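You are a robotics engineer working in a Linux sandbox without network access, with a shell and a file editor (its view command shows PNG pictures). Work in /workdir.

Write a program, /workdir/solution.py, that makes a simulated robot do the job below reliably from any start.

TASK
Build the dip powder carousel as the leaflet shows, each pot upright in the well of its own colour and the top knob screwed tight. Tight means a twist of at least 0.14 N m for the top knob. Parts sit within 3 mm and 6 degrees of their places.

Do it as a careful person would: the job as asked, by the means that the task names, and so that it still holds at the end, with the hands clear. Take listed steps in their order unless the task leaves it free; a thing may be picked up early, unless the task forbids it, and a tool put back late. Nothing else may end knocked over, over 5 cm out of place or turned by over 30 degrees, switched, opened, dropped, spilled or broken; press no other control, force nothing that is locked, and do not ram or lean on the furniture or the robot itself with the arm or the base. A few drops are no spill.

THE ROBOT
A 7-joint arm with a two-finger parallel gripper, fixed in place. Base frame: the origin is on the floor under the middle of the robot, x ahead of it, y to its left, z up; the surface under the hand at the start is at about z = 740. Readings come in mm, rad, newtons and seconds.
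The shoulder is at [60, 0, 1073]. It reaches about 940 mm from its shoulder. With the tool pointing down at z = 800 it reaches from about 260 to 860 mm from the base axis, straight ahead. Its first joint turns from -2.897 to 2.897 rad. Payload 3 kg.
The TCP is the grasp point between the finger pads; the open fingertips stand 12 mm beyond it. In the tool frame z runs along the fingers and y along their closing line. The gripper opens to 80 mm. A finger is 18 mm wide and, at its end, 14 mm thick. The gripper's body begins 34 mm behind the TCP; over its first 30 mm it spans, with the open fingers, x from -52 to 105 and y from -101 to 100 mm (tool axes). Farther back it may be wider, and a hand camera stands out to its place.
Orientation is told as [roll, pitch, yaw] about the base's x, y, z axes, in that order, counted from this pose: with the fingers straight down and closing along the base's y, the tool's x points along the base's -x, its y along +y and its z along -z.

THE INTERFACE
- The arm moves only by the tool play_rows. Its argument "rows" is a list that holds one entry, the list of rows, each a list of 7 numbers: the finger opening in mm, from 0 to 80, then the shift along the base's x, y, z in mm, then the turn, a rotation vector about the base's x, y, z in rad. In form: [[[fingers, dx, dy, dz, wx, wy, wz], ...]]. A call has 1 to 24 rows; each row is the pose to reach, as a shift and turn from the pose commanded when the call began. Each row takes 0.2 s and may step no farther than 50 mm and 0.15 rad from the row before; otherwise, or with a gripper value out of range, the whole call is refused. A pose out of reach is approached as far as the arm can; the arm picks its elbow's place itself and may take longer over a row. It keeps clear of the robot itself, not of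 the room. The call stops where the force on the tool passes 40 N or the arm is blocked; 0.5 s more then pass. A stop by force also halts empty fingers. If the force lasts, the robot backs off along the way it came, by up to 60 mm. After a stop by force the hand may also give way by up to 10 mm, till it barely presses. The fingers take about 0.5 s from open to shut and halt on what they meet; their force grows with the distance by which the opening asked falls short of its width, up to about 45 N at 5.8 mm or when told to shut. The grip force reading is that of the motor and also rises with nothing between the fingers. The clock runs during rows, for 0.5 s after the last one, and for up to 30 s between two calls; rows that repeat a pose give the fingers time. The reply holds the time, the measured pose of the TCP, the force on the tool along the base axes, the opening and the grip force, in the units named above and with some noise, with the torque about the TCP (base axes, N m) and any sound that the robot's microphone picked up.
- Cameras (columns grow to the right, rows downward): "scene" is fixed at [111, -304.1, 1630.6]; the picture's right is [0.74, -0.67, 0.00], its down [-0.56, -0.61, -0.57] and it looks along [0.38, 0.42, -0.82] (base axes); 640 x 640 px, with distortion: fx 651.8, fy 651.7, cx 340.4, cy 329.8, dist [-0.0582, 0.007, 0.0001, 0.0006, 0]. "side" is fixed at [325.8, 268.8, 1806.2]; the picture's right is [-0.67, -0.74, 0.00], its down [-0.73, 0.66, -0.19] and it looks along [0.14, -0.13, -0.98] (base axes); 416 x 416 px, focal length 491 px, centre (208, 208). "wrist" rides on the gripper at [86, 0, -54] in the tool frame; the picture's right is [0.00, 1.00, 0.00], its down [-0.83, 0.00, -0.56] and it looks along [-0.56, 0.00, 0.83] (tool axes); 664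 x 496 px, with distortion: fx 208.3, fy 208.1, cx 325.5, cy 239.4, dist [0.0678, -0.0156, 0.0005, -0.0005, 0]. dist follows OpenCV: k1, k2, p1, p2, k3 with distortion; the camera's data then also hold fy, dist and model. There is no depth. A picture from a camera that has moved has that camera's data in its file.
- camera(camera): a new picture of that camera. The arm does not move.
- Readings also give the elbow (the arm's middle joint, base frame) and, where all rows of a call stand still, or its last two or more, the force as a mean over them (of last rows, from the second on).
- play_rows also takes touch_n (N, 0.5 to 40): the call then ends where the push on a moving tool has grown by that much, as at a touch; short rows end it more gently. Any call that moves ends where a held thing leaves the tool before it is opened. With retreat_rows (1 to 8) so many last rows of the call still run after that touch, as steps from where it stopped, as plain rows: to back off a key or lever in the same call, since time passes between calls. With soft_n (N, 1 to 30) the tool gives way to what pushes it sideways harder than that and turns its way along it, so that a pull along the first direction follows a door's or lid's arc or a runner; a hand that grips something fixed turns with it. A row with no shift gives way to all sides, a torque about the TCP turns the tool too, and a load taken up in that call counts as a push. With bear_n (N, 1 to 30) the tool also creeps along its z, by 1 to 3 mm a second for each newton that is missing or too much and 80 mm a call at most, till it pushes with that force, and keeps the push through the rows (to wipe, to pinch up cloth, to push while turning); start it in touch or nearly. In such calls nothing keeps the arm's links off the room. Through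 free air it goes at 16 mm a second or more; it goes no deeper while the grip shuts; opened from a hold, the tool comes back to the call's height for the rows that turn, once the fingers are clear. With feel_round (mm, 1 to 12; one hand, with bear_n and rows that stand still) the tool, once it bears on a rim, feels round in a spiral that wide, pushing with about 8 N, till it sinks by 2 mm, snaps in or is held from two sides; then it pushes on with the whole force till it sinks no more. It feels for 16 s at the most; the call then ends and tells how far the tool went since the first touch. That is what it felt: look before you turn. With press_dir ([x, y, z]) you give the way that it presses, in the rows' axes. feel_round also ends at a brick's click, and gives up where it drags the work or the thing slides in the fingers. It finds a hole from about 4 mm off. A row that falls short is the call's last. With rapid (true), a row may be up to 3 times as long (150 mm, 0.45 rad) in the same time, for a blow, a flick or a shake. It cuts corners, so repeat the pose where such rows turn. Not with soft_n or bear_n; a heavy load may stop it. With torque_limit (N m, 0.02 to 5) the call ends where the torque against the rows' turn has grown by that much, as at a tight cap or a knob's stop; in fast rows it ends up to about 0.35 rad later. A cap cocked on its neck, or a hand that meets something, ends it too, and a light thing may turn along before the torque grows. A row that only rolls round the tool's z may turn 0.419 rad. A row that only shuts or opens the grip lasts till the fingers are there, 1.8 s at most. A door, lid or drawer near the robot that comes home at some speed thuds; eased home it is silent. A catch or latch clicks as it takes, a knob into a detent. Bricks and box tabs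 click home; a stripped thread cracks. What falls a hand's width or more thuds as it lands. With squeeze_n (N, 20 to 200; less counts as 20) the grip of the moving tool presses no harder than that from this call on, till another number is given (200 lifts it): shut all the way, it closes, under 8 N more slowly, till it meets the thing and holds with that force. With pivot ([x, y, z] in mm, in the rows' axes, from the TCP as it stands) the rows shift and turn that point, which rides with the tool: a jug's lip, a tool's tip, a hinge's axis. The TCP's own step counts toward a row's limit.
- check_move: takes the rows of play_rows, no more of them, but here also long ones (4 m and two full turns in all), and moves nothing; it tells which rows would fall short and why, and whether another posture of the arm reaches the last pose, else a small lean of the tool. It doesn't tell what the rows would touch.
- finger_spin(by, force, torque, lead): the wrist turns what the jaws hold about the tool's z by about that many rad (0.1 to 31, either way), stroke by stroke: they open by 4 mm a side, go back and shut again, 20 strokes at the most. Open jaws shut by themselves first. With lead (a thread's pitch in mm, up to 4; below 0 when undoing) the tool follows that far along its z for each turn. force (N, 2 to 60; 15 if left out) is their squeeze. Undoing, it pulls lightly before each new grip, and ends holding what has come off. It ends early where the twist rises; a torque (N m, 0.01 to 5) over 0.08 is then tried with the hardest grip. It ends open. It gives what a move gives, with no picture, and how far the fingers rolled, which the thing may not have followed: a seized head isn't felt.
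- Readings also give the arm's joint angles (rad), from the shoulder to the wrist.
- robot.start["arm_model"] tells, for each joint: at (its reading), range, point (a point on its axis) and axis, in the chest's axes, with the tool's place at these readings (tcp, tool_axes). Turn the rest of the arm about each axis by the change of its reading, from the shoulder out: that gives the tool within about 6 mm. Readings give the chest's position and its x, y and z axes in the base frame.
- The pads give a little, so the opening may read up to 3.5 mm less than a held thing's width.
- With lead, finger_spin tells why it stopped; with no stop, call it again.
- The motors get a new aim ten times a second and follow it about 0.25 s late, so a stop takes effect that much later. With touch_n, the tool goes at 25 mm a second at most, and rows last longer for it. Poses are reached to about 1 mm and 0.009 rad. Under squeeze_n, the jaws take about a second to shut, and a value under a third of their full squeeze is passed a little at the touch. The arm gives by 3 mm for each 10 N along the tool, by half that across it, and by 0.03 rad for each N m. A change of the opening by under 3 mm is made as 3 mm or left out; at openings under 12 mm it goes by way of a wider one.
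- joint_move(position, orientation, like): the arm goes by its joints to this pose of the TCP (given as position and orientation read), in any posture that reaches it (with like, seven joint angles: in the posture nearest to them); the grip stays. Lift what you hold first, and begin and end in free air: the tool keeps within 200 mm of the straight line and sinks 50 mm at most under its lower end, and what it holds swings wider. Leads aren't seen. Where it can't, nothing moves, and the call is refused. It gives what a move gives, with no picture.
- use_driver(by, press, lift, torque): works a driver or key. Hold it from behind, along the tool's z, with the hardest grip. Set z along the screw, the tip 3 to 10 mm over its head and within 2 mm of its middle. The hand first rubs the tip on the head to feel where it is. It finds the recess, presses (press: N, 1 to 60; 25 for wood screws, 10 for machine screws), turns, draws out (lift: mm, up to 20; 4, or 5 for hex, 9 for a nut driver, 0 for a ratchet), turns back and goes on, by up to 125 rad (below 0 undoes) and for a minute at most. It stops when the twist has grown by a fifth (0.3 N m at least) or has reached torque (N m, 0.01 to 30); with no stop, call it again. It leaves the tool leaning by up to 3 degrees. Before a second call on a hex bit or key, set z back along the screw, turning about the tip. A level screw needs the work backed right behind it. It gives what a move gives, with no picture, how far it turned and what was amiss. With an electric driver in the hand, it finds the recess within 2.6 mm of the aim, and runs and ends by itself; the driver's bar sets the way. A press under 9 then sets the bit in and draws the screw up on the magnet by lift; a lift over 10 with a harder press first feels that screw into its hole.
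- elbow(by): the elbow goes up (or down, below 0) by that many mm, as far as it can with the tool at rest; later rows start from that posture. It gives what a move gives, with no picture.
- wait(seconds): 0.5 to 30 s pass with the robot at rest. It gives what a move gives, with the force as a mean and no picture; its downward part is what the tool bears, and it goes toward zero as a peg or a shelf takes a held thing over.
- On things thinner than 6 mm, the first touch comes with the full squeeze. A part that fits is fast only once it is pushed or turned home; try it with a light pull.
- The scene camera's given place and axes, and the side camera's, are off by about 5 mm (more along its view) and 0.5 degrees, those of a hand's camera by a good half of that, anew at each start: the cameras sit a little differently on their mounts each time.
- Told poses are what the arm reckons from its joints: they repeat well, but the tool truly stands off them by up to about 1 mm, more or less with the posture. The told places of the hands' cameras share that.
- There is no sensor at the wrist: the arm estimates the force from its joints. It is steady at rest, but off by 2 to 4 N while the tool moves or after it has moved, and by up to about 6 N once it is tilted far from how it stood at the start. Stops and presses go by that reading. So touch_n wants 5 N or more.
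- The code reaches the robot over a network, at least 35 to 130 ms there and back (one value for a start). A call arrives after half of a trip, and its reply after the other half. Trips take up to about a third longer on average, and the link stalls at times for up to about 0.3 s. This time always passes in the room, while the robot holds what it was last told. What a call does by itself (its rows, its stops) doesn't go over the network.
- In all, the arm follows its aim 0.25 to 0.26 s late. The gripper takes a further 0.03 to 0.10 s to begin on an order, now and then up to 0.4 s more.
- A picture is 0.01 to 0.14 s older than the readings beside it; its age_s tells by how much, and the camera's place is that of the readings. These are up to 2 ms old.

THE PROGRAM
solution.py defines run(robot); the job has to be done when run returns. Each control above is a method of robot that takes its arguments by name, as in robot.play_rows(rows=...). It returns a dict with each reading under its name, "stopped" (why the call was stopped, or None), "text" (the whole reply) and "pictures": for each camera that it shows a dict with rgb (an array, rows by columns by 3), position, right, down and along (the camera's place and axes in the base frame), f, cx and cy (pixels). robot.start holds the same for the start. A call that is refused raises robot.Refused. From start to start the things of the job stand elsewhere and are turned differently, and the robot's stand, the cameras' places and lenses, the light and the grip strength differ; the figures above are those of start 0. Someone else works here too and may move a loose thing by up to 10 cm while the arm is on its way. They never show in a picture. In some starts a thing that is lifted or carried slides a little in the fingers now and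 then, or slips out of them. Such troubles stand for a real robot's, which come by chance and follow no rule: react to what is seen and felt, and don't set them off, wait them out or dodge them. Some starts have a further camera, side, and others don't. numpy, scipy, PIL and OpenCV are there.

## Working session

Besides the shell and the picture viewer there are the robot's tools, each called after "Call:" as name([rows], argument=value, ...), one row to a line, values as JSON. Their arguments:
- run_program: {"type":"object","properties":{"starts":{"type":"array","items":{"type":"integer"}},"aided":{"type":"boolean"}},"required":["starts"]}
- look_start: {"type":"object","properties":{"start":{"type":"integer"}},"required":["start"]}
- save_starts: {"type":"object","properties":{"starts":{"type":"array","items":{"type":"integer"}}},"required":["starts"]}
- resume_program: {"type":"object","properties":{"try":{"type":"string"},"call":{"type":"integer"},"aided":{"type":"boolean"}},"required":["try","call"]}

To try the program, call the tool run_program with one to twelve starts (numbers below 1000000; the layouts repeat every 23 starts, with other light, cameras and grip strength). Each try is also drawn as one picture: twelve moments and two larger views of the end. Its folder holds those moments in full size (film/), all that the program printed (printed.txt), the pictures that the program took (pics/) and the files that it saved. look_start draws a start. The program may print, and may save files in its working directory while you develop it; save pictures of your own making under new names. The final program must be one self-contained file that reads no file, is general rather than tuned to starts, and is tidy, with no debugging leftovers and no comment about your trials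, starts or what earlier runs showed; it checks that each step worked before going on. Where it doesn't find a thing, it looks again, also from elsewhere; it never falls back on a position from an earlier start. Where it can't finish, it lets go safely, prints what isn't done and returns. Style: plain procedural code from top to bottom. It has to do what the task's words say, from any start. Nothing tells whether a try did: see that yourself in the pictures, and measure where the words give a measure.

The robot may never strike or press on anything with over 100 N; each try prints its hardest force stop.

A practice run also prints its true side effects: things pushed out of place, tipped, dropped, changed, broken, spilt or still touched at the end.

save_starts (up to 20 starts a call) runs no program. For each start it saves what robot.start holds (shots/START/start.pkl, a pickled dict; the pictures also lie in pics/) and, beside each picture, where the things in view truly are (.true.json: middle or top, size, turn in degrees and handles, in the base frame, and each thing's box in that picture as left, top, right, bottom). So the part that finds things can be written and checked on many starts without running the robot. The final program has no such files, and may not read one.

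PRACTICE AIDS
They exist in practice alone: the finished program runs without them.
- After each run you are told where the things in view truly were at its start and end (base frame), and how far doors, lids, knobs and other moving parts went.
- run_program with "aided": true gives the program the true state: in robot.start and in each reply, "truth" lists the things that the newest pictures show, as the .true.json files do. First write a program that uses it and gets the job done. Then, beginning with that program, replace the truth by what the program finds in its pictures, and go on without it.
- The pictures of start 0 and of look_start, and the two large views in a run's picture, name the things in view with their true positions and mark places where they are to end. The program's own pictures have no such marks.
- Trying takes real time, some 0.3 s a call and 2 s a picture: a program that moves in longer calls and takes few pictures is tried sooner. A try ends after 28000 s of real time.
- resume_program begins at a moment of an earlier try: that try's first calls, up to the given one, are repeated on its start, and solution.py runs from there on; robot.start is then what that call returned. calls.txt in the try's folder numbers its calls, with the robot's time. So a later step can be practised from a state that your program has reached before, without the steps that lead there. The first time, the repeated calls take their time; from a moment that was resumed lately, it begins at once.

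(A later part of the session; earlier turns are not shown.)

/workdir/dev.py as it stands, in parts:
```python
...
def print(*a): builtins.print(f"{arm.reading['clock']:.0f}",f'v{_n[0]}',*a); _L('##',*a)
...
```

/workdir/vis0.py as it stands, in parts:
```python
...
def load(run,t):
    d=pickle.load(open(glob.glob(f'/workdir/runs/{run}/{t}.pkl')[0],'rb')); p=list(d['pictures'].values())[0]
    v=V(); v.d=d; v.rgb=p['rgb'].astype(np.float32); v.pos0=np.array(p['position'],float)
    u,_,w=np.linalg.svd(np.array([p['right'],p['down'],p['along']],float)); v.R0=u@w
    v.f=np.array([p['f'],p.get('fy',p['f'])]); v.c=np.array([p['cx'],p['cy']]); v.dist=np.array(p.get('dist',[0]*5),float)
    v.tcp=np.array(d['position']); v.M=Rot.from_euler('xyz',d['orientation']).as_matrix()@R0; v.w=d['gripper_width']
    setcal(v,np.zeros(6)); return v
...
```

```bash
cd /workdir && cat src/b_vision.py && cat dev.py inj.py mk.sh off.py
```

```text
# ---------------------------------------------------------------- pictures

def make_view(picture):
    """A picture of the hand camera with all that is needed to interpret it."""
    u, _, v = np.linalg.svd(np.array([picture["right"], picture["down"], picture["along"]], float))
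    return SimpleNamespace(
        rgb=picture["rgb"].astype(np.float32) / scene.white, eye=np.array(picture["position"], float), axes=u @ v,
        focal=np.array([picture["f"], picture.get("fy", picture["f"])]), middle=np.array([picture["cx"], picture["cy"]]),
        dist=picture.get("dist", [0] * 5), tcp=arm.place, tool=arm.turn.as_matrix() @ TOOL_DOWN,
        opening=arm.reading["gripper_width"], held=solids([held_thing()] if arm.held else []))


def balance(views):
    """Scale the colours so that the table's wood looks the same in any light."""
    pixels = np.concatenate([view.rgb[:300:4, ::4].reshape(-1, 3) for view in views])
    red, green, blue = pixels.T
    wooden = (red > 1.3 * blue) & (green > 1.12 * blue) & (red > 1.05 * green) & (red < 1.4 * green)
    gain = (np.median(pixels[wooden], 0) / WOOD).astype(np.float32)
    scene.white = scene.white * gain
    for view in views:
        view.rgb /= gain


def project(view, points, mount=None):
    """Pixels of points, allowing for the camera's shift and turn on its mount."""
    mount = scene.mount if mount is None else mount
    local = ((points - view.eye) @ view.axes.T - mount[:3]) @ Rotation.from_rotvec(mount[3:]).as_matrix()
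    x, y = (local[..., i] / np.maximum(local[..., 2], 1) for i in (0, 1))
    k1, k2, p1, p2, k3 = view.dist
    r2 = np.minimum(x * x + y * y, 4.5)
    gain = 1 + r2 * (k1 + r2 * (k2 + r2 * k3))
    return view.middle + view.focal * np.stack([x * gain + 2 * p1 * x * y + p2 * (r2 + 2 * x * x),
                                                y * gain + 2 * p2 * x * y + p1 * (r2 + 2 * y * y)], -1)


def sample(view, pixels):
    grid = pixels.reshape(-1, pixels.shape[-2], 2).astype(np.float32)
    colours = cv2.remap(view.rgb, grid, None, cv2.INTER_CUBIC, borderMode=cv2.BORDER_REPLICATE)
    return np.maximum(colours.reshape(*pixels.shape[:-1], 3), 0.02)


def in_sight(view, points, blocks=()):
    """Which points lie in the picture, hidden neither by the hand nor by the cylinders."""
    pixels = project(view, points)
    seen = np.all((pixels > 4) & (pixels < np.array(view.rgb.shape[1::-1]) - 5), -1)
    eye, rays = (view.eye - view.tcp) @ view.tool, (points - view.eye) @ view.tool
    share = (10 - eye[0]) / np.minimum(rays[..., 0], -1e-6)
    side, depth = (eye[i] + share * rays[..., i] for i in (1, 2))
    seen &= (share > 1) | (depth > 17) | ((depth > -22) & (abs(side) < view.opening / 2 * np.minimum(share, 0.8) / share.clip(0.8) - 2))
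    rays = view.eye - points
    for *top, radius, height in [*view.held, *blocks]:
        offset = top - points
        low, high = (np.clip((offset[..., 2] - drop) / rays[..., 2], 0, 1) for drop in (height, 1.5))
        share = np.clip((offset * rays)[..., :2].sum(-1) / (span(rays) ** 2 + 1e-9), low, high)
        inside = (span(offset) < radius + 2) & (offset[..., 2] < height)
        seen &= inside | (high <= low) | (span(share[..., None] * rays - offset) > radius + 1)
    return seen


def hue(rgb):
    """Logarithms of red over green, of green over blue, and of the brightness."""
    red, green, blue = np.moveaxis(np.log(rgb), -1, 0)
    return red - green, green - blue, (red + green + blue) / 3


def hues_at(view, points):
    return hue(sample(view, project(view, points)))


# ---------------------------------------------------------------- measuring a known thing

def ring(middle, radius, contrast, wall=0.0):
    """Points of a round edge across which the colour mix `contrast` falls outward."""
    return np.array([[*middle + radius * out, *out, *contrast, wall] for out in circle(32)])


def lid_rings(middle, colour):
    inner = [] if colour == "white" else [ring(middle, 16.5, (-0.4, -0.4, -0.4))]
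    return [ring(middle, 20, (0, 0, 1))] + inner


def outline(thing):
    """The edges by which a thing is measured, in its own frame."""
    if thing.kind == "pot":
        return np.concatenate(lid_rings(0 * UP, thing.name.split()[0]))
    if thing.kind == "foot":
        return np.concatenate([ring(-104 * UP, 20, (1.5, 0, -1.5)), ring(-116 * UP, 70, (-1, 0, 1))])
    if thing.kind == "sleeve":
        return ring(-1.0 * UP, 5.2, (-1, 0, 0))
    rings = []
    for colour in WELLS[thing.name]:
        floor = well(new_thing(thing.name, 0 * UP), colour)
        tint = np.array(COLOURS[colour]) - (TEAL if thing.name == "teal turntable" else np.mean(COLOURS[colour]))
        if colour in thing.filled:
            rings += lid_rings(floor + 34 * UP, colour)
        elif np.linalg.norm(tint) > 0.26:
            rings.append(ring(floor + 0.7 * UP, 15.75, tint / np.linalg.norm(tint), WELL_WALL))
    return np.concatenate(rings)


def match_edges(view, thing, reach, blocks):
    """Search up to `reach` pixels across the thing's outline for the edges in a picture."""
    model = outline(thing)
    points, out = thing.top + thing.turn.apply(model[:, :3]), thing.turn.apply(model[:, 3:6])
    rays = view.eye - points
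    over_wall = span(15.75 * out + rays * (model[:, 9] / rays[:, 2])[:, None]) < 20.5
    seen = over_wall & in_sight(view, points, blocks)
    match = SimpleNamespace(view=view, sought=seen.sum(), points=model[:0, :3], pixels=model[:0, :2], normals=model[:0, :2])
    if match.sought < 6:
        return match
    model, points, out = model[seen], points[seen], out[seen]
    pixels = project(view, points)
    along = project(view, points + np.cross(thing.turn.apply(UP), out) / 10) - pixels
    along /= np.linalg.norm(along, axis=1, keepdims=True)
    normals = along[:, ::-1] * [-1, 1]
    normals *= np.sign(((project(view, points + out / 10) - pixels) * normals).sum(1, keepdims=True))
    steps = np.arange(-reach - 2, reach + 2.1, 0.25)
    lines = pixels[:, None] + steps[:, None] * normals[:, None]
    colours = sum(sample(view, lines + shift * along[:, None]) for shift in (-1, 0, 1)) / 3
    fall = -4 * gaussian_filter1d(np.einsum("nsc,nc->ns", colours, model[:, 6:9]), 2, axis=1, order=1)
    peaks = (fall >= np.roll(fall, 1, 1)) & (fall >= np.roll(fall, -1, 1)) & (abs(steps) <= reach) & (fall > 0.012)
    best = np.argmax(peaks * np.sqrt(abs(fall)) * np.exp(-0.5 * (steps / reach) ** 2), 1)
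    found = peaks.any(1)
    before, at, after = (np.take_along_axis(fall, (best + k).clip(0)[:, None], 1)[:, 0] for k in (-1, 0, 1))
    shift = steps[best] + 0.125 * (before - after) / np.minimum(before - 2 * at + after, -1e-9)
    match.points, match.normals = model[found, :3], normals[found]
    match.pixels = (pixels + shift[:, None] * normals)[found]
    return match


def shifted(thing, change):
    thing = copy(thing)
    thing.top, thing.turn = thing.top + change[:3], Rotation.from_rotvec(change[3:]) * thing.turn
    return thing


def misfit(match, thing, mount=None):
    pixels = project(match.view, thing.top + match.points @ thing.turn.as_matrix().T, mount)
    return ((pixels - match.pixels) * match.normals).sum(1)


def fit(thing, views, play, reaches=(5, 3, 2, 1.5)):
    """The pose that fits the pictures best, within about `play` (x, y, z and three turns) of the given one.

    The result's `support` is the share of its outline that lies on edges, `sought` the amount in sight.
    """
    change, play = np.zeros(6), np.array(play, float)
    slack = 2.5 if thing.filled else 1.0
    others = [other for other in scene.things.values() if other.name != thing.name and span(other.top - thing.top) > 25]
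    others += [scene.things["foot"]] if thing.name in scene.done - {"foot"} else []
    for reach in np.maximum(reaches, 1.5 * slack):
        now = shifted(thing, change)
        matches = [match_edges(view, now, reach, solids(others + [now])) for view in views]

        def errors(share):
            moved = shifted(thing, share * play)
            misses = np.concatenate([misfit(match, moved) for match in matches]) * 3 / reach
            return np.r_[np.sign(misses) * np.sqrt(np.log1p(misses ** 2)), share]

        change = least_squares(errors, change / play, max_nfev=8).x * play
    thing = shifted(thing, change)
    thing.matches, thing.sought = matches, sum(match.sought for match in matches)
    thing.support = sum((abs(misfit(match, thing)) < slack).sum() for match in matches) / max(thing.sought, 16)
    return thing


def solve_mount(turntable, matches):
    """The camera's shift and turn on its mount, from pictures of a turntable that lies flat."""
    play = np.array([3, 3, 3, 0.006, 0.006, 0.006, 10, 10, 0.3, 0.002, 0.002, 0.1])

    def errors(share):
        moved = shifted(turntable, (share * play)[6:])
        return np.concatenate([misfit(match, moved, (share * play)[:6]) for match in matches] + [share])

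    result = least_squares(errors, np.zeros(12), loss="soft_l1")
    return result.x[:6] * play[:6], np.median(abs(result.fun))


import pickle, sys, builtins
_n=[0]; _T={}; _log=open('log.txt','w')
def _tn(n): return n.replace(' powder','').replace('carousel ','').replace('spacer ','').replace('top ','')
def _L(*a): builtins.print(f"{arm.reading['clock']:.0f}",*a,file=_log,flush=True)
def print(*a): builtins.print(f"{arm.reading['clock']:.0f}",f'v{_n[0]}',*a); _L('##',*a)
np.set_printoptions(precision=1,suppress=True,linewidth=200)
def look():
    r=arm.robot.camera(camera="wrist"); _n[0]+=1
    pickle.dump({**arm.reading,**r,'state':(dict(vars(scene),things={k:_strip(t) for k,t in scene.things.items()}),arm.held and _strip(arm.held))},open(f'v{_n[0]}.pkl','wb'))
    _T.clear(); _T.update({_tn(t['name']):t for t in r.get('truth',[])})
    s=''
    if arm.held and arm.held.name in _T:
        t=_T[arm.held.name]; h=held_thing(); c=h.top-h.turn.apply(UP)*SIZE[h.kind][1]/2
        s=f"held err {turned(-heading_of(arm.turn)).apply(t['centre']-c)} tilt {t['tilt']}"
    _L('look',_n[0],arm.place,s)
    return make_view(r["pictures"]["wrist"])
def _strip(t):
    t=copy(t); t.matches=None; return t
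_read=read
def read(r):
    if r.get('stopped') or 'sound' in r['text'] or 'thud' in r['text']:
        arm.reading=r; _L('stop',r['position'],r['contact_force'],r['gripper_width'],r['grip_force'],str(r['stopped'])[:60],[l for l in r['text'].split('\n') if 'sound' in l or 'went' in l or 'thud' in l])
    h=arm.held
    try: _read(r)
    finally:
        T={_tn(t['name']):t for t in r.get('truth',[])}
        if h and h.name in T:
            t=T[h.name]; c=arm.place+arm.turn.apply(h.top)-(arm.turn*h.turn).apply(UP)*SIZE[h.kind][1]/2
            e=np.r_[turned(-heading_of(arm.turn)).apply(t['centre']-c),t['tilt']/2]
            if _E[0]!=h.name or np.abs(e-_E[1]).max()>2: _L('HELD',h.name,arm.place,'err',e[:3],'tilt',t['tilt'],'w',r['gripper_width']); _E[:]=h.name,e
_E=[None,0]
def _wrap(f,after=None):
    def g(*a,**k):
        _L('>',f.__name__,*[x for x in a if isinstance(x,(str,float,int))]); o=f(*a,**k)
        if after: after(o,*a)
        return o
    return g
def _cmp(th):
    t=_T.get(th.name)
    if t: _L('  ',th.name,'err',th.top-th.turn.apply(UP)*SIZE[th.kind][1]/2-t['centre'],'tilt',round(np.degrees(tilt_of(th.turn))),t['tilt'],'yaw',round(np.degrees(wrap(heading_of(th.turn)-np.radians(t['yaw']+180))),1) if th.kind=='turntable' else '','sup',round(getattr(th,'support',0),2))
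_co=close_on
def close_on(name,pose):
    _cmp(scene.things[name]); _L('   grip twist',round(np.degrees(wrap(pose.heading-bearing(arm.place)))),'lean',pose.lean); _co(name,pose); _L('   width',arm.reading['gripper_width'],arm.reading['grip_force'])
move_carousel=(lambda f:lambda p:(p and _cmp(p),f(p))[1])(move_carousel)
for _f in 'survey calibrate fit_turntable fit_pot fit_sleeve fit_knob set_aside feel_for_hole spin_turntable release carry let_go'.split(): globals()[_f]=_wrap(globals()[_f])
check_knob=(lambda f:lambda n:(f(n),_L('post_top',scene.post_top)))(check_knob)

# ---- injected drops: a quick way to the sleeve or the knob, which is then toppled on purpose
def _topple(name,lean):
    take(name,any_grip)
    spot=scene.spots[0]+30*unit(scene.surveys*2.)
    carry(at_height(spot,834),turned(bearing(spot)+_rng.uniform(-1,1)))
    w=GRIP[arm.held.kind].width+6; arm.held=None; u=unit(_rng.uniform(-1,1)+bearing(spot))
    read(arm.robot.play_rows(rows=[np.array([[0,*(u*15),0,0,0],[w,*(u*30),0,0,0]]+[[w,*(u*45),0,0,0]]*5).tolist()])); arm.opening=60
    rise(); look()
def run(robot):
    global _rng
    begin(robot); survey(); _rng=np.random.default_rng(int(abs(scene.things['foot'].top[0]*10)))
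    works('t',partial(fit_turntable,'white turntable')); check_turntable('white turntable')
    for name in ('sleeve','knob','knob','sleeve','knob','knob'):
        if name not in scene.things: continue
        if not works(name,partial(_topple,name,0)): works(name,free_hand)
        for k in range(5):
            works(name,survey)
            t=scene.things.get(name); print('seen',name,t and (t.top,round(tilt_of(t.turn),2),round(t.support,2)),_T.get(name,{}).get('tilt'))
            if not t: continue
            ok=works(name,partial(fetch,name))
            works(name,free_hand)
            if ok: print('UPRIGHT',name); look(); break
cat src/[a-e]_*.py dev.py > solution.py
import pickle,glob,json,os,time
exec(''.join(open(f).read() for f in sorted(glob.glob('/workdir/src/[a-e]_*.py'))))
np.set_printoptions(precision=2,suppress=True,linewidth=220)
def reset():
    scene.white=np.ones(3,np.float32); scene.mount=np.zeros(6); scene.things={}; scene.done=set(); scene.leaflet=None; arm.held=None
def V(run,t):
    d=pickle.load(open(f'/workdir/runs/{run}/{t}.pkl','rb')); arm.reading=d; arm.place=np.array(d['position'],float); arm.turn=Rotation.from_euler('xyz',d['orientation'])
    v=make_view(d['pictures']['wrist']); v.truth={tname(t['name']):t for t in d['truth']}; return v
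def tname(n): return n.replace(' powder','').replace('carousel ','').replace('spacer ','').replace('top ','')
def T2(t):
    n=tname(t['name']); top=np.array([*t['centre'][:2],t['centre'][2]+t['size'][2]/2])
    return new_thing(n,top,np.radians(t['yaw']+180))
def begin(run):
    reset(); vs=[V(run,f'sv{i}') for i in range(4)]; balance(vs); return vs
RUNS=[r.split('/')[-1] for r in sorted(glob.glob('/workdir/runs/006_*')+glob.glob('/workdir/runs/010_*'))]
def begin16(run):
    reset(); vs=[V(run,f'sv{i}') for i in range(14)]; balance(vs[:9])
    for v in vs[9:]: v.rgb/=scene.white
    scene.middle=(bearing(vs[1].tcp)+bearing(vs[2].tcp))/2
    T={}
    for v in vs: T.update(v.truth)
    return vs[:9],vs[9:],T
R16=[r.split('/')[-1] for r in sorted(glob.glob('/workdir/runs/016_*'))]
def S(run,n,state=True):
    """load view n of a dev run, restoring the program's state"""
    run=glob.glob(f'/workdir/runs/{run}*')[0].split('/')[-1]
    d=pickle.load(open(f'/workdir/runs/{run}/v{n}.pkl','rb'))
    if state: vars(scene).update(d['state'][0])
    arm.held=d['state'][1]
    arm.reading=d; arm.place=np.array(d['position'],float); arm.turn=Rotation.from_euler('xyz',d['orientation'])
    v=make_view(d['pictures']['wrist']); v.truth={tname(t['name']):t for t in d.get('truth',[])}; v.raw=d['pictures']['wrist']['rgb']; return v
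def draw(v,things,scale=2,crop=None,reach=3):
    from PIL import Image
    im=cv2.resize(np.ascontiguousarray(v.raw),None,fx=scale,fy=scale,interpolation=cv2.INTER_CUBIC)
    for th in things:
        m=outline(th); px=project(v,th.top+th.turn.apply(m[:,:3]))
        for p in px: cv2.circle(im,tuple(((p+.5)*scale-.5).round().astype(int)),1,(255,255,0),-1)
        mt=match_edges(v,th,reach,solids([th]))
        for p in mt.pixels: cv2.circle(im,tuple(((p+.5)*scale-.5).round().astype(int)),1,(255,0,0),-1)
    im=Image.fromarray(im)
    return im.crop([c*scale for c in crop]) if crop else im
```

```bash
cd /workdir && cat src/c_find.py; ls; ls runs 2>/dev/null | tail -30
```

```text
# ---------------------------------------------------------------- finding things

def ground(middle, half, step, height):
    """A level grid of points; rows run along x and columns along y."""
    ticks = np.arange(-half, half + 1, step)
    return np.stack(np.broadcast_arrays(middle[0] + ticks[:, None], middle[1] + ticks, height), -1)


def moved_by(image, offset):
    """The image as read `offset` cells farther on."""
    matrix = np.array([[1, 0, -offset[1]], [0, 1, -offset[0]]], np.float32)
    return cv2.warpAffine(image.astype(np.float32), matrix, image.shape[::-1], borderMode=cv2.BORDER_REPLICATE)


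def band_mean(image, inner, outer):
    """The mean round each cell between two radii, given in cells."""
    radii = span(ground(UP, int(outer) + 1, 1, 0))
    kernel = ((radii >= inner) & (radii <= outer)).astype(np.float32)
    return cv2.filter2D(image.astype(np.float32), -1, kernel / kernel.sum())


def summits(score, grid, least, apart):
    """Places and scores of the local maxima, best first."""
    tops = (score == maximum_filter(score, apart)) & (score > least)
    order = np.argsort(-score[tops])
    return list(zip(grid[tops][order], score[tops][order]))


def in_work_zone(points):
    return (span(points - SHOULDER) > 220) & (span(points - SHOULDER) < 960)


def pooled(views, grid, measure, blocks=()):
    """A measure of colour on a grid, averaged over the views that see each point, and their number."""
    seen = np.array([in_sight(view, grid, blocks) & (span(grid - view.eye) < 1.5 * (view.eye - grid)[..., 2]) for view in views])
    values = np.array([measure(*hues_at(view, grid)) for view in views])
    return (values * seen).sum(0) / np.maximum(seen.sum(0), 1), seen.sum(0)


def is_pale(rg, gb, light):
    return (abs(rg - 0.03) < 0.1) & (abs(gb - 0.03) < 0.13) & (light > -1.2)


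def is_plum(rg, gb, light):
    return (abs(rg - 0.11) < 0.11) & (abs(gb + 0.13) < 0.13) & (light < -0.7)


def is_copper(rg, gb, light):
    return np.clip((rg - 0.75 * gb - 0.03) / 0.05, 0, 1) * (abs(gb - 0.21) < 0.15) * (rg < 0.45) * (light > -1.6)


def is_like(colour, rg, gb, light):
    wanted = hue(0.75 * np.array(COLOURS[colour]))
    return np.exp(-((rg - wanted[0]) / 0.25) ** 2 - ((gb - wanted[1]) / 0.25) ** 2 - ((light - wanted[2]) / 0.8) ** 2)


def nearest(views, place):
    return sorted(views, key=lambda view: span(view.eye - place) + 500 * ~in_sight(view, place))[:3]


def best_fit(guesses, views, play):
    return best_of([fit(guess, nearest(views, guess.top), play, (8, 5, 3, 2, 1.5)) for guess in guesses], 0.5)


def find_foot(views, middle, half):
    grid = ground(middle, half, 4, TABLE + 10)
    share, _ = pooled(views, grid, is_plum)
    score = (band_mean(share, 0, 17) - band_mean(share, 19, 23)) * in_work_zone(grid)
    guesses = [new_thing("foot", place + 114 * UP) for place, _ in summits(score, grid, 0.15, 25)[:3]]
    return best_fit(guesses, views, [15, 15, 1, 0.005, 0.005, 0.005])


def find_turntable(model, views, middle, half):
    """Search for a turntable at the model's height by the six colours of its wells or their pots."""
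    spots = []
    for colour in WELLS[model.name]:
        grid = ground(middle, half, 4, well(model, colour)[2] + 34 * (colour in model.filled))
        share, _ = pooled(views, grid, partial(is_like, colour))
        spots.append(band_mean(share, 0, 3) - band_mean(share, 5, 7))
    yaws = np.arange(48) * np.pi / 24
    scores = np.array([sum(moved_by(spot, WELL_CIRCLE / 4 * unit(yaw - index * np.pi / 3)) for index, spot in enumerate(spots))
                       for yaw in yaws])
    guesses = []
    for place, score in summits(scores.max(0) * in_work_zone(grid), grid, 0.6, 9)[:3]:
        yaw = yaws[scores[:, np.all(grid == place, -1)].argmax()]
        guesses.append(new_thing(model.name, place * FLAT + model.top * UP, yaw))
        guesses[-1].filled = model.filled
    return best_fit(guesses, views, [15, 15, 6, 0.06, 0.06, 0.2])


def lid_places(view):
    """Where a picture shows a pale ring of a lid's size."""
    grid = ground(view.eye, int(1.3 * (view.eye[2] - TABLE)), 2, TABLE + 37)
    pale = np.log(sample(view, project(view, grid)).min(-1))
    falls = [np.maximum(moved_by(pale, 8.3 * out), moved_by(pale, 9.5 * out)) - moved_by(pale, 12.5 * out) for out in circle(12)]
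    score = np.sort(falls, axis=0)[1:5].mean(0) * in_sight(view, grid) * in_work_zone(grid)
    return summits(score, grid, 0.1, 13)


def colour_gaps(pot, views):
    """How far the lid is from each of the colours, in the picture with the least glare on it."""
    tints = []
    for view in views:
        disc, rim = (pot.top + pot.turn.apply(radius * circle(16)) for radius in (8, 18.2))
        if in_sight(view, rim).mean() > 0.7:
            disc, rim = (np.median(sample(view, project(view, points)), 0) for points in (disc, rim))
            tints.append(disc / rim.mean())
    if not tints:
        return dict.fromkeys(COLOURS, 9.0)
    tint = np.array(hue(min(tints, key=np.prod)))
    glares = np.array([0, 0.02, 0.05, 0.1, 0.2])[:, None]
    gaps = {}
    for name, colour in COLOURS.items():
        shown = np.stack(hue(((1 - glares) * np.array(colour) ** 2.2 + glares) ** (1 / 2.2)), -1)
        gaps[name] = (np.linalg.norm((shown - tint) * [1, 1, 0.4], axis=1) + glares[:, 0]).min()
    return gaps


def on_levels(thing):
    """The thing as it would stand on the table and on the mat."""
    return [new_thing(thing.name, at_height(thing.top, level + SIZE[thing.kind][1])) for level in (TABLE, MAT)]


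def find_pots(views, names):
    pots = []
    large = [thing for thing in scene.things.values() if thing.kind in ("turntable", "foot")]
    for place, _ in sorted(sum(map(lid_places, views), []), key=lambda summit: -summit[1])[:100]:
        if all(span(place - other.top) > (25 if other.kind == "pot" else 80) for other in pots + large):
            guess = new_thing("pot", place)
            if colour_gaps(guess, nearest(views, place))["white"] < 0.15:
                guess.name = "white pot"
            pot = best_fit(on_levels(guess), views, [8, 8, 4, 0.2, 0.2, 0.001])
            if pot and pot.support > 0.72 and abs(pot.top[2] - TABLE - 37) < 9:
                pots.append(pot)
    gaps = np.array([[colour_gaps(pot, views)[name.split()[0]] for name in names] for pot in pots]).reshape(len(pots), len(names))
    named = []
    for row, column in zip(*linear_sum_assignment(np.minimum(gaps, 0.5))):
        pots[row].name = names[column]
        named += [pots[row]] if gaps[row, column] < 0.3 else []
    return named


def has_its_colour(pot, views):
    gaps = colour_gaps(pot, views)
    return gaps[pot.name.split()[0]] < min(gaps.values()) + 0.15


def lid_in_well(name, turntable):
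    return well(turntable, name.split()[0]) + SIZE["pot"][1] * UP


def sits_in_well(name, turntable, views):
    top = lid_in_well(name, turntable)
    pot = fit(new_thing(name, top), views, [5, 5, 3, 0.15, 0.15, 0.001], (4, 3, 2, 1.5))
    in_place = span(pot.top - top) < 3.6 and abs(pot.top[2] - top[2]) < 3.8 and tilt_of(pot.turn) < 0.1
    return in_place and pot.support > 0.68 and has_its_colour(pot, views)


def find_at_well(name, turntable, views):
    """The pot if it stands in its well or leans on the well's wall."""
    top = lid_in_well(name, turntable)
    guesses = [new_thing(name, top + offset) for offset in [0 * UP, *(9 * circle(6) + 4 * UP)]]
    pot = best_fit(guesses, views, [8, 8, 4, 0.2, 0.2, 0.001])
    return pot if pot and pot.support > 0.72 and -3 < pot.top[2] - top[2] < 12 and has_its_colour(pot, views) else None


def pot_skin(colour):
    """Points on a pot about its middle, with their normals, their hues and whether they are of the white lid."""
    rows = []
    for out in circle(12):
        lid = [(19 * out + 14.5 * UP, out), (19 * out + 8.5 * UP, out), (18.3 * out + 16 * UP, UP)]
        body = [(18 * out + height * UP, out) for height in (3, -6, -14.5)]
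        body += [(13.5 * out + 16 * UP, UP), (16.5 * out - 16 * UP, -UP)]
        for shown, points in (("white", lid), (colour, body)):
            rows += [[*point, *normal, *hue(np.array(COLOURS[shown])), points is lid] for point, normal in points]
    return np.array(rows)


def pot_likeness(skin, middles, turns, views):
    """How well pots in these poses agree with the pictures, in their colours and in their silhouettes."""
    points, normals = (np.einsum("nij,pj->npi", turns.as_matrix(), skin[:, k:k + 3]) for k in (0, 3))
    points, parts = points + middles[:, None], skin[:, 9:] == [1, 0]
    slack = 0.08 + 0.3 * span(skin[:, 6:9])[:, None] * FLAT + 0.25 * UP
    sums = 0
    for view in views:
        rays = view.eye - points
        facing = (normals * rays).sum(-1) / np.linalg.norm(rays, axis=-1)
        shown, beside = (np.stack(hues_at(view, points + gap * normals), -1) for gap in (0, 5))
        face, edge = (facing - 0.1).clip(0) * (normals[..., 2] > -0.3), (0.4 - abs(facing)).clip(0)
        errors = shown - skin[:, 6:9] - 0.3 * normals[..., 2:] * UP
        errors -= np.average(errors[..., 2], 1, face).clip(-0.9, -0.2)[:, None, None] * UP
        contrast = np.tanh(np.linalg.norm((shown - beside) * [5, 5, 3], axis=-1))
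        sums += np.array([face / (1 + ((errors / slack) ** 4).sum(-1)), face, edge * contrast, edge]) @ parts
    colours, edges = sums[0] / (sums[1] + 0.1), sums[2] / (sums[3] + 0.1)
    return (colours ** (sums[1] / sums[1].sum(1, keepdims=True)).clip(0.15, 0.6)).prod(1) * np.sqrt(edges.prod(1))


def copper_likeness(kind, middles, turns, views):
    """How well sleeves or knobs in these poses agree with the pictures, in their silhouettes and their dark bores."""
    axes, spokes = turns.apply(UP)[:, None], np.einsum("nij,pj->npi", turns.as_matrix(), circle(8))
    middles, (radii, heights) = middles[:, None], np.transpose(PROFILE[kind])
    score = 0
    for view in views:
        ray = view.eye - middles.mean((0, 1))
        distance = np.linalg.norm(ray)
        outs = Rotation.align_vectors([ray], [UP])[0].apply(circle(24))
        along = (outs * axes).sum(-1, keepdims=True)
        across = np.sqrt(1.001 - along ** 2)
        outermost = np.argmax(radii * across + heights * along, -1)[..., None]
        corners = middles + heights[outermost] * axes + radii[outermost] * (outs - along * axes) / across
        chords, gap = np.roll(corners, 1, 1) - corners, max(1.2, distance / 130) * outs
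        edge = np.array([corners + share * chords for share in (0.2, 0.5, 0.8)])
        rg, gb, _ = np.subtract(hues_at(view, edge - gap), hues_at(view, edge + gap))
        score += np.average(np.tanh((rg - 0.3 * gb) / 0.08).mean(0), 1, np.linalg.norm(np.cross(chords, ray), axis=-1))
        for end in (-1, 1):
            inner, outer = (hues_at(view, middles + end * heights[-1] * axes + radius * spokes)[2] for radius in (1.5, 7))
            hole = (2 * (np.median(outer, 1).clip(max=-0.5) - inner.mean(1))).clip(0, 1)
            facing = (end * axes[:, 0] @ ray / distance - 0.25).clip(0)
            score += facing / 2 * (-hole if kind == "knob" and end > 0 else hole - 0.5)
    return score / len(views) - 0.15


def search_pose(name, tilt, place, views, spread):
    """The pose with this tilt near a place that fits the pictures best, by a narrowing random search."""
    thing, random = new_thing(name, place), np.random.default_rng(0)
    radius, height = SIZE[thing.kind]
    rise = radius if np.sin(tilt) > 0.9 else height / 2
    likeness = partial(pot_likeness, pot_skin(name.split()[0])) if thing.kind == "pot" else partial(copper_likeness, name)
    poses = np.c_[np.tile(at_height(place, TABLE + 3 + rise), (24, 1)), np.arange(24) * np.pi / 12]
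    for scale in 0.55 ** np.arange(6):
        poses = np.repeat(poses, 10, 0) + scale * random.normal(size=(240, 4)) * [spread, spread, 2, 0.3]
        poses[:, 2] = poses[:, 2].clip(TABLE + rise, MAT + rise)
        turns = Rotation.from_euler("yz", np.c_[np.full(240, tilt), poses[:, 3]])
        scores = likeness(poses[:, :3], turns, views)
        best = np.argsort(-scores)[:24]
        poses = poses[best]
    if tilt > 1:
        thing.turn = turns[best[0]]
    thing.top, thing.support = poses[0, :3] + thing.turn.apply(height / 2 * UP), scores.max()
    return thing


def search_rest(name, place, views, spread, likely_tilt=0.0):
    """How a thing near a place most likely rests: on its side, on its top or, if it is the knob, upright."""
    things = [search_pose(name, tilt, place, views, spread) for tilt in TILTS[name.split()[-1]]]
    return max(things, key=lambda thing: thing.support + 0.08 * (abs(tilt_of(thing.turn) - likely_tilt) < 1))


def best_of(things, least):
    return max((thing for thing in things if thing and thing.support > least), key=lambda thing: thing.support, default=None)


def find_fallen(name, views, middle, half):
    """Search for a pot that lies on its side or stands on its lid."""
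    grid = ground(middle, half, 4, TABLE + 38)
    free = in_work_zone(grid) & (off_leaflet(grid) > 15) & (free_radius(grid) > 4)
    pots = []
    for measure_colour, count in ((partial(is_like, name.split()[0]), 4), (is_pale, 6)):
        share = pooled(views, grid, measure_colour)[0] * free
        for place, _ in summits((band_mean(share, 0, 3) - band_mean(share, 7, 10)) * free, grid, 0.1, 9)[:count]:
            pots.append(search_rest(name, place, nearest(views, place), 9))
    return best_of([pot for pot in pots if free_radius(middle_of(pot)) > 4], 0.3)


def free_radius(points):
    """How far points lie from the nearest thing, as seen from above."""
    blocks = solids(scene.things.values())
    return (span(points[..., None, :] - blocks[:, :3]) - blocks[:, 3]).min(-1)


def off_leaflet(points):
    """How far points lie in front of the leaflet or beside it."""
    offset = points - scene.leaflet.foot
    in_front = offset[..., 2] * np.cos(LEAFLET_SLOPE) - offset @ scene.leaflet.away * np.sin(LEAFLET_SLOPE)
    return np.maximum(in_front, abs(offset @ np.cross(UP, scene.leaflet.away)) - LEAFLET_WIDTH / 2 - 15)


def copper_places(views, middle, half):
    """Where the tops of small copper things show."""
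    grid = ground(middle, half, 2, TABLE + 26)
    blocks = solids(scene.things.values()) + [0, 0, 2, 1, 12]
    share = pooled(views, grid, is_copper, blocks)[0] * (free_radius(grid) > 1)
    score = cv2.GaussianBlur(band_mean(share, 0, 6) - 1.3 * band_mean(share, 10, 14), (0, 0), 2)
    return [place for place, _ in summits(score * in_work_zone(grid) * (off_leaflet(grid) > 20), grid, 0.1, 15)[:4]]


def find_copper(views, names, places):
    """Share out the places among the sleeve and the knob. An upright sleeve is measured by its bore."""
    def as_part(name, place):
        standing = [best_fit(on_levels(new_thing(name, place)), views, PLAY[name])] if name == "sleeve" else []
        return best_of(standing, 0.75) or search_rest(name, place, nearest(views, place), 4)

    parts = np.array([[as_part(name, place) for name in names] for place in places]).reshape(len(places), len(names))
    chosen = linear_sum_assignment(np.vectorize(lambda part: max(part.support, 0.3), [float])(parts), maximize=True)
    return [part for part in parts[chosen] if part.support > 0.3]


def find_leaflet(views):
    """The middle of the leaflet's lower edge, and the direction in which it leans away."""
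    grid = ground(SHOULDER + [400, 200, 0], 800, 5, TABLE)
    share, count = pooled(views, grid, is_pale, solids(scene.things.values()))
    best, leaflet = 0.3, None
    for angle in scene.middle + np.radians(np.arange(-70, 71, 2)):
        matrix = cv2.getRotationMatrix2D((160, 160), -np.degrees(angle), 1)
        paper = cv2.warpAffine(share.astype(np.float32), matrix, share.shape)
        strip, end = cv2.blur(paper, (int(LEAFLET_WIDTH / 5), 6)), cv2.blur(paper, (8, 6))
        score = moved_by(strip, (3, 0)) - moved_by(strip, (-3, 0))
        score -= (moved_by(end, (3, 47)) + moved_by(end, (3, -47))) / 4
        score[ground(0 * UP, 800, 5, 0)[..., 0] + (grid[160, 160] - SHOULDER) @ unit(angle) < 450] = 0
        if score.max() > best:
            cell = np.unravel_index(score.argmax(), score.shape)
            best = score.max()
            leaflet = SimpleNamespace(foot=grid[160, 160] + turned(angle).apply(grid[cell] - grid[160, 160]), away=unit(angle))
    return leaflet


def measure(thing, views):
    """The thing as these pictures show it close to its known pose, or None if it is not there."""
    if thing.kind == "knob" or fallen(thing):
        return best_of([search_rest(thing.name, middle_of(thing), views, 4, tilt_of(thing.turn))], 0.3)
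    found = best_fit([thing], views, PLAY[thing.kind])
    return found if found and (thing.kind != "pot" or has_its_colour(found, views)) else None
cop.py
dev.py
dev_collect.py
exp_drop.py
exp_drop2.py
fallen.py
inj.py
lib0.py
lib1.py
lib2.py
mk.sh
off.py
pics
runs
shots
solution.py
src
src_v1
src_v2
start0
t1.py
t10.py
t11.py
t12.py
t13.py
t14.py
t15.py
t16.py
t17.py
t18.py
t19.py
t2.py
t20.py
t21.py
t22.py
t23.py
t3.py
t4.py
t5.py
t6.py
t7.py
t8.py
t9.py
tmp
tools.py
vis0.py
016_start54
016_start55
017_start0
018_start1
018_start2
018_start3
018_start4
018_start5
018_start6
019_start1
019_start6
019_start7
020_start2
020_start8
021_start10
021_start11
021_start3
021_start4
021_start5
021_start9
022_start0
022_start1
022_start10
022_start4
022_start6
022_start7
023_start0
023_start10
023_start7
023_start8
```

```bash
cd /workdir && ls runs/023_start0 | grep -v '^v' ; tail -5 runs/023_start0/calls.txt | cut -c1-250; python3 -c "
import pickle
d=pickle.load(open('shots/0/start.pkl','rb'))
import pprint; pprint.pprint(d['arm_model'],width=200)
print(d['text'][:1500])
"; for s in 0 8 10; do echo == $s; grep -n -B6 -m1 'fell short' runs/023_start$s/log.txt | cut -c1-200; done
```

```text
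calls.txt
film
film.png
log.txt
pics
printed.txt
solution.py
265 476.4 s play_rows
266 477.1 s play_rows
267 477.9 s play_rows
268 479.2 s play_rows
269 480.0 s play_rows
{'at': [1.14965, -0.04643, 0.00803, 2.10958, 0.00105, 1.07914, 1.15715],
 'axis': [[0.0, 0.0, 1.0], [-0.9126, 0.4089, 0.0], [-0.019, -0.0424, 0.9989], [-0.9159, 0.4015, -0.0004], [0.3539, 0.807, -0.4728], [-0.9157, 0.4019, 0.0006], [-0.0008, -0.0005, -1.0]],
 'point': [[60.0, 0.0, 0.0], [60.0, 0.0, 0.0], [54.0, -13.4, 315.7], [87.1, 62.1, 319.5], [238.6, 407.7, 210.6], [238.6, 407.7, 210.6], [273.9, 488.2, 103.6]],
 'range': [[-2.86234, 2.86234], [-1.72788, 1.72788], [-2.86234, 2.86234], [0.10472, 3.03687], [-2.86234, 2.86234], [-0.57596, 3.12414], [-3.64774, 2.07694]],
 'slides': [False, False, False, False, False, False, False],
 'tcp': [273.8, 488.2, 3.6],
 'tool_axes': [[-1.0, -0.0001, 0.0008], [-0.0001, 1.0, -0.0005], [-0.0008, -0.0005, -1.0]]}
clock: 0.0
position: [273.8, 488.4, 1076.8]
orientation: [0.0, 0.0, 0.0]
contact_force: [0.0, 0.0, 0.0]
wrist_torque: [0.0, 0.0, 0.0]
gripper_width: 79.9
grip_force: 0.0
joint angles: [1.15, -0.047, 0.009, 2.11, 0.002, 1.079, 1.157]
elbow: [87.0, 62.2, 1391.9]
chest position: [-0.1, -0.0, 1072.9]
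chest axes: [[1.0, 0.0, 0.0], [0.0, 1.0, 0.0], [0.0, 0.0, 1.0]]
== 0
109-437 look 62 [ 399.9 -194.4  793. ] 
110-441    grip twist 10 lean 0.4
111-450    width 28.8 45.1
112-450 ## knob: it has to be stood up and gripped anew
113-450 > set_aside
114-450 > carry
115:456 ## knob: the arm fell short
== 8
66-258 HELD sleeve [465.7 222.4 834.1] err [ 6.1 -0.4 -1.4] tilt 21 w 20.9
67-267 stop [465.8, 222.0, 764.9] [1.1, 0.2, 2.1] 20.5 29.6 stopped in row 15: the force on the tool changed by as much  []
68-267 > release 50
69-271 > survey
70-273 look 34 [ 614.1  104.1 1019.3] 
71-277 look 35 [ 519.3  326.3 1020.6] 
72:279 ## sleeve: the arm fell short
== 10
58-249    width 20.9 33.8
59-249 ## sleeve: it has to be stood up and gripped anew
60-249 > set_aside
61-249 > carry
62-257 HELD sleeve [ 408.5 -133.9  833.9] err [ 1.1 -0.5 -2. ] tilt 37 w 20.9
63-260 HELD sleeve [ 391.4 -131.4  833.8] err [ 0.9  0.8 -1.9] tilt 21 w 20.9
64:267 ## sleeve: the arm fell short
```

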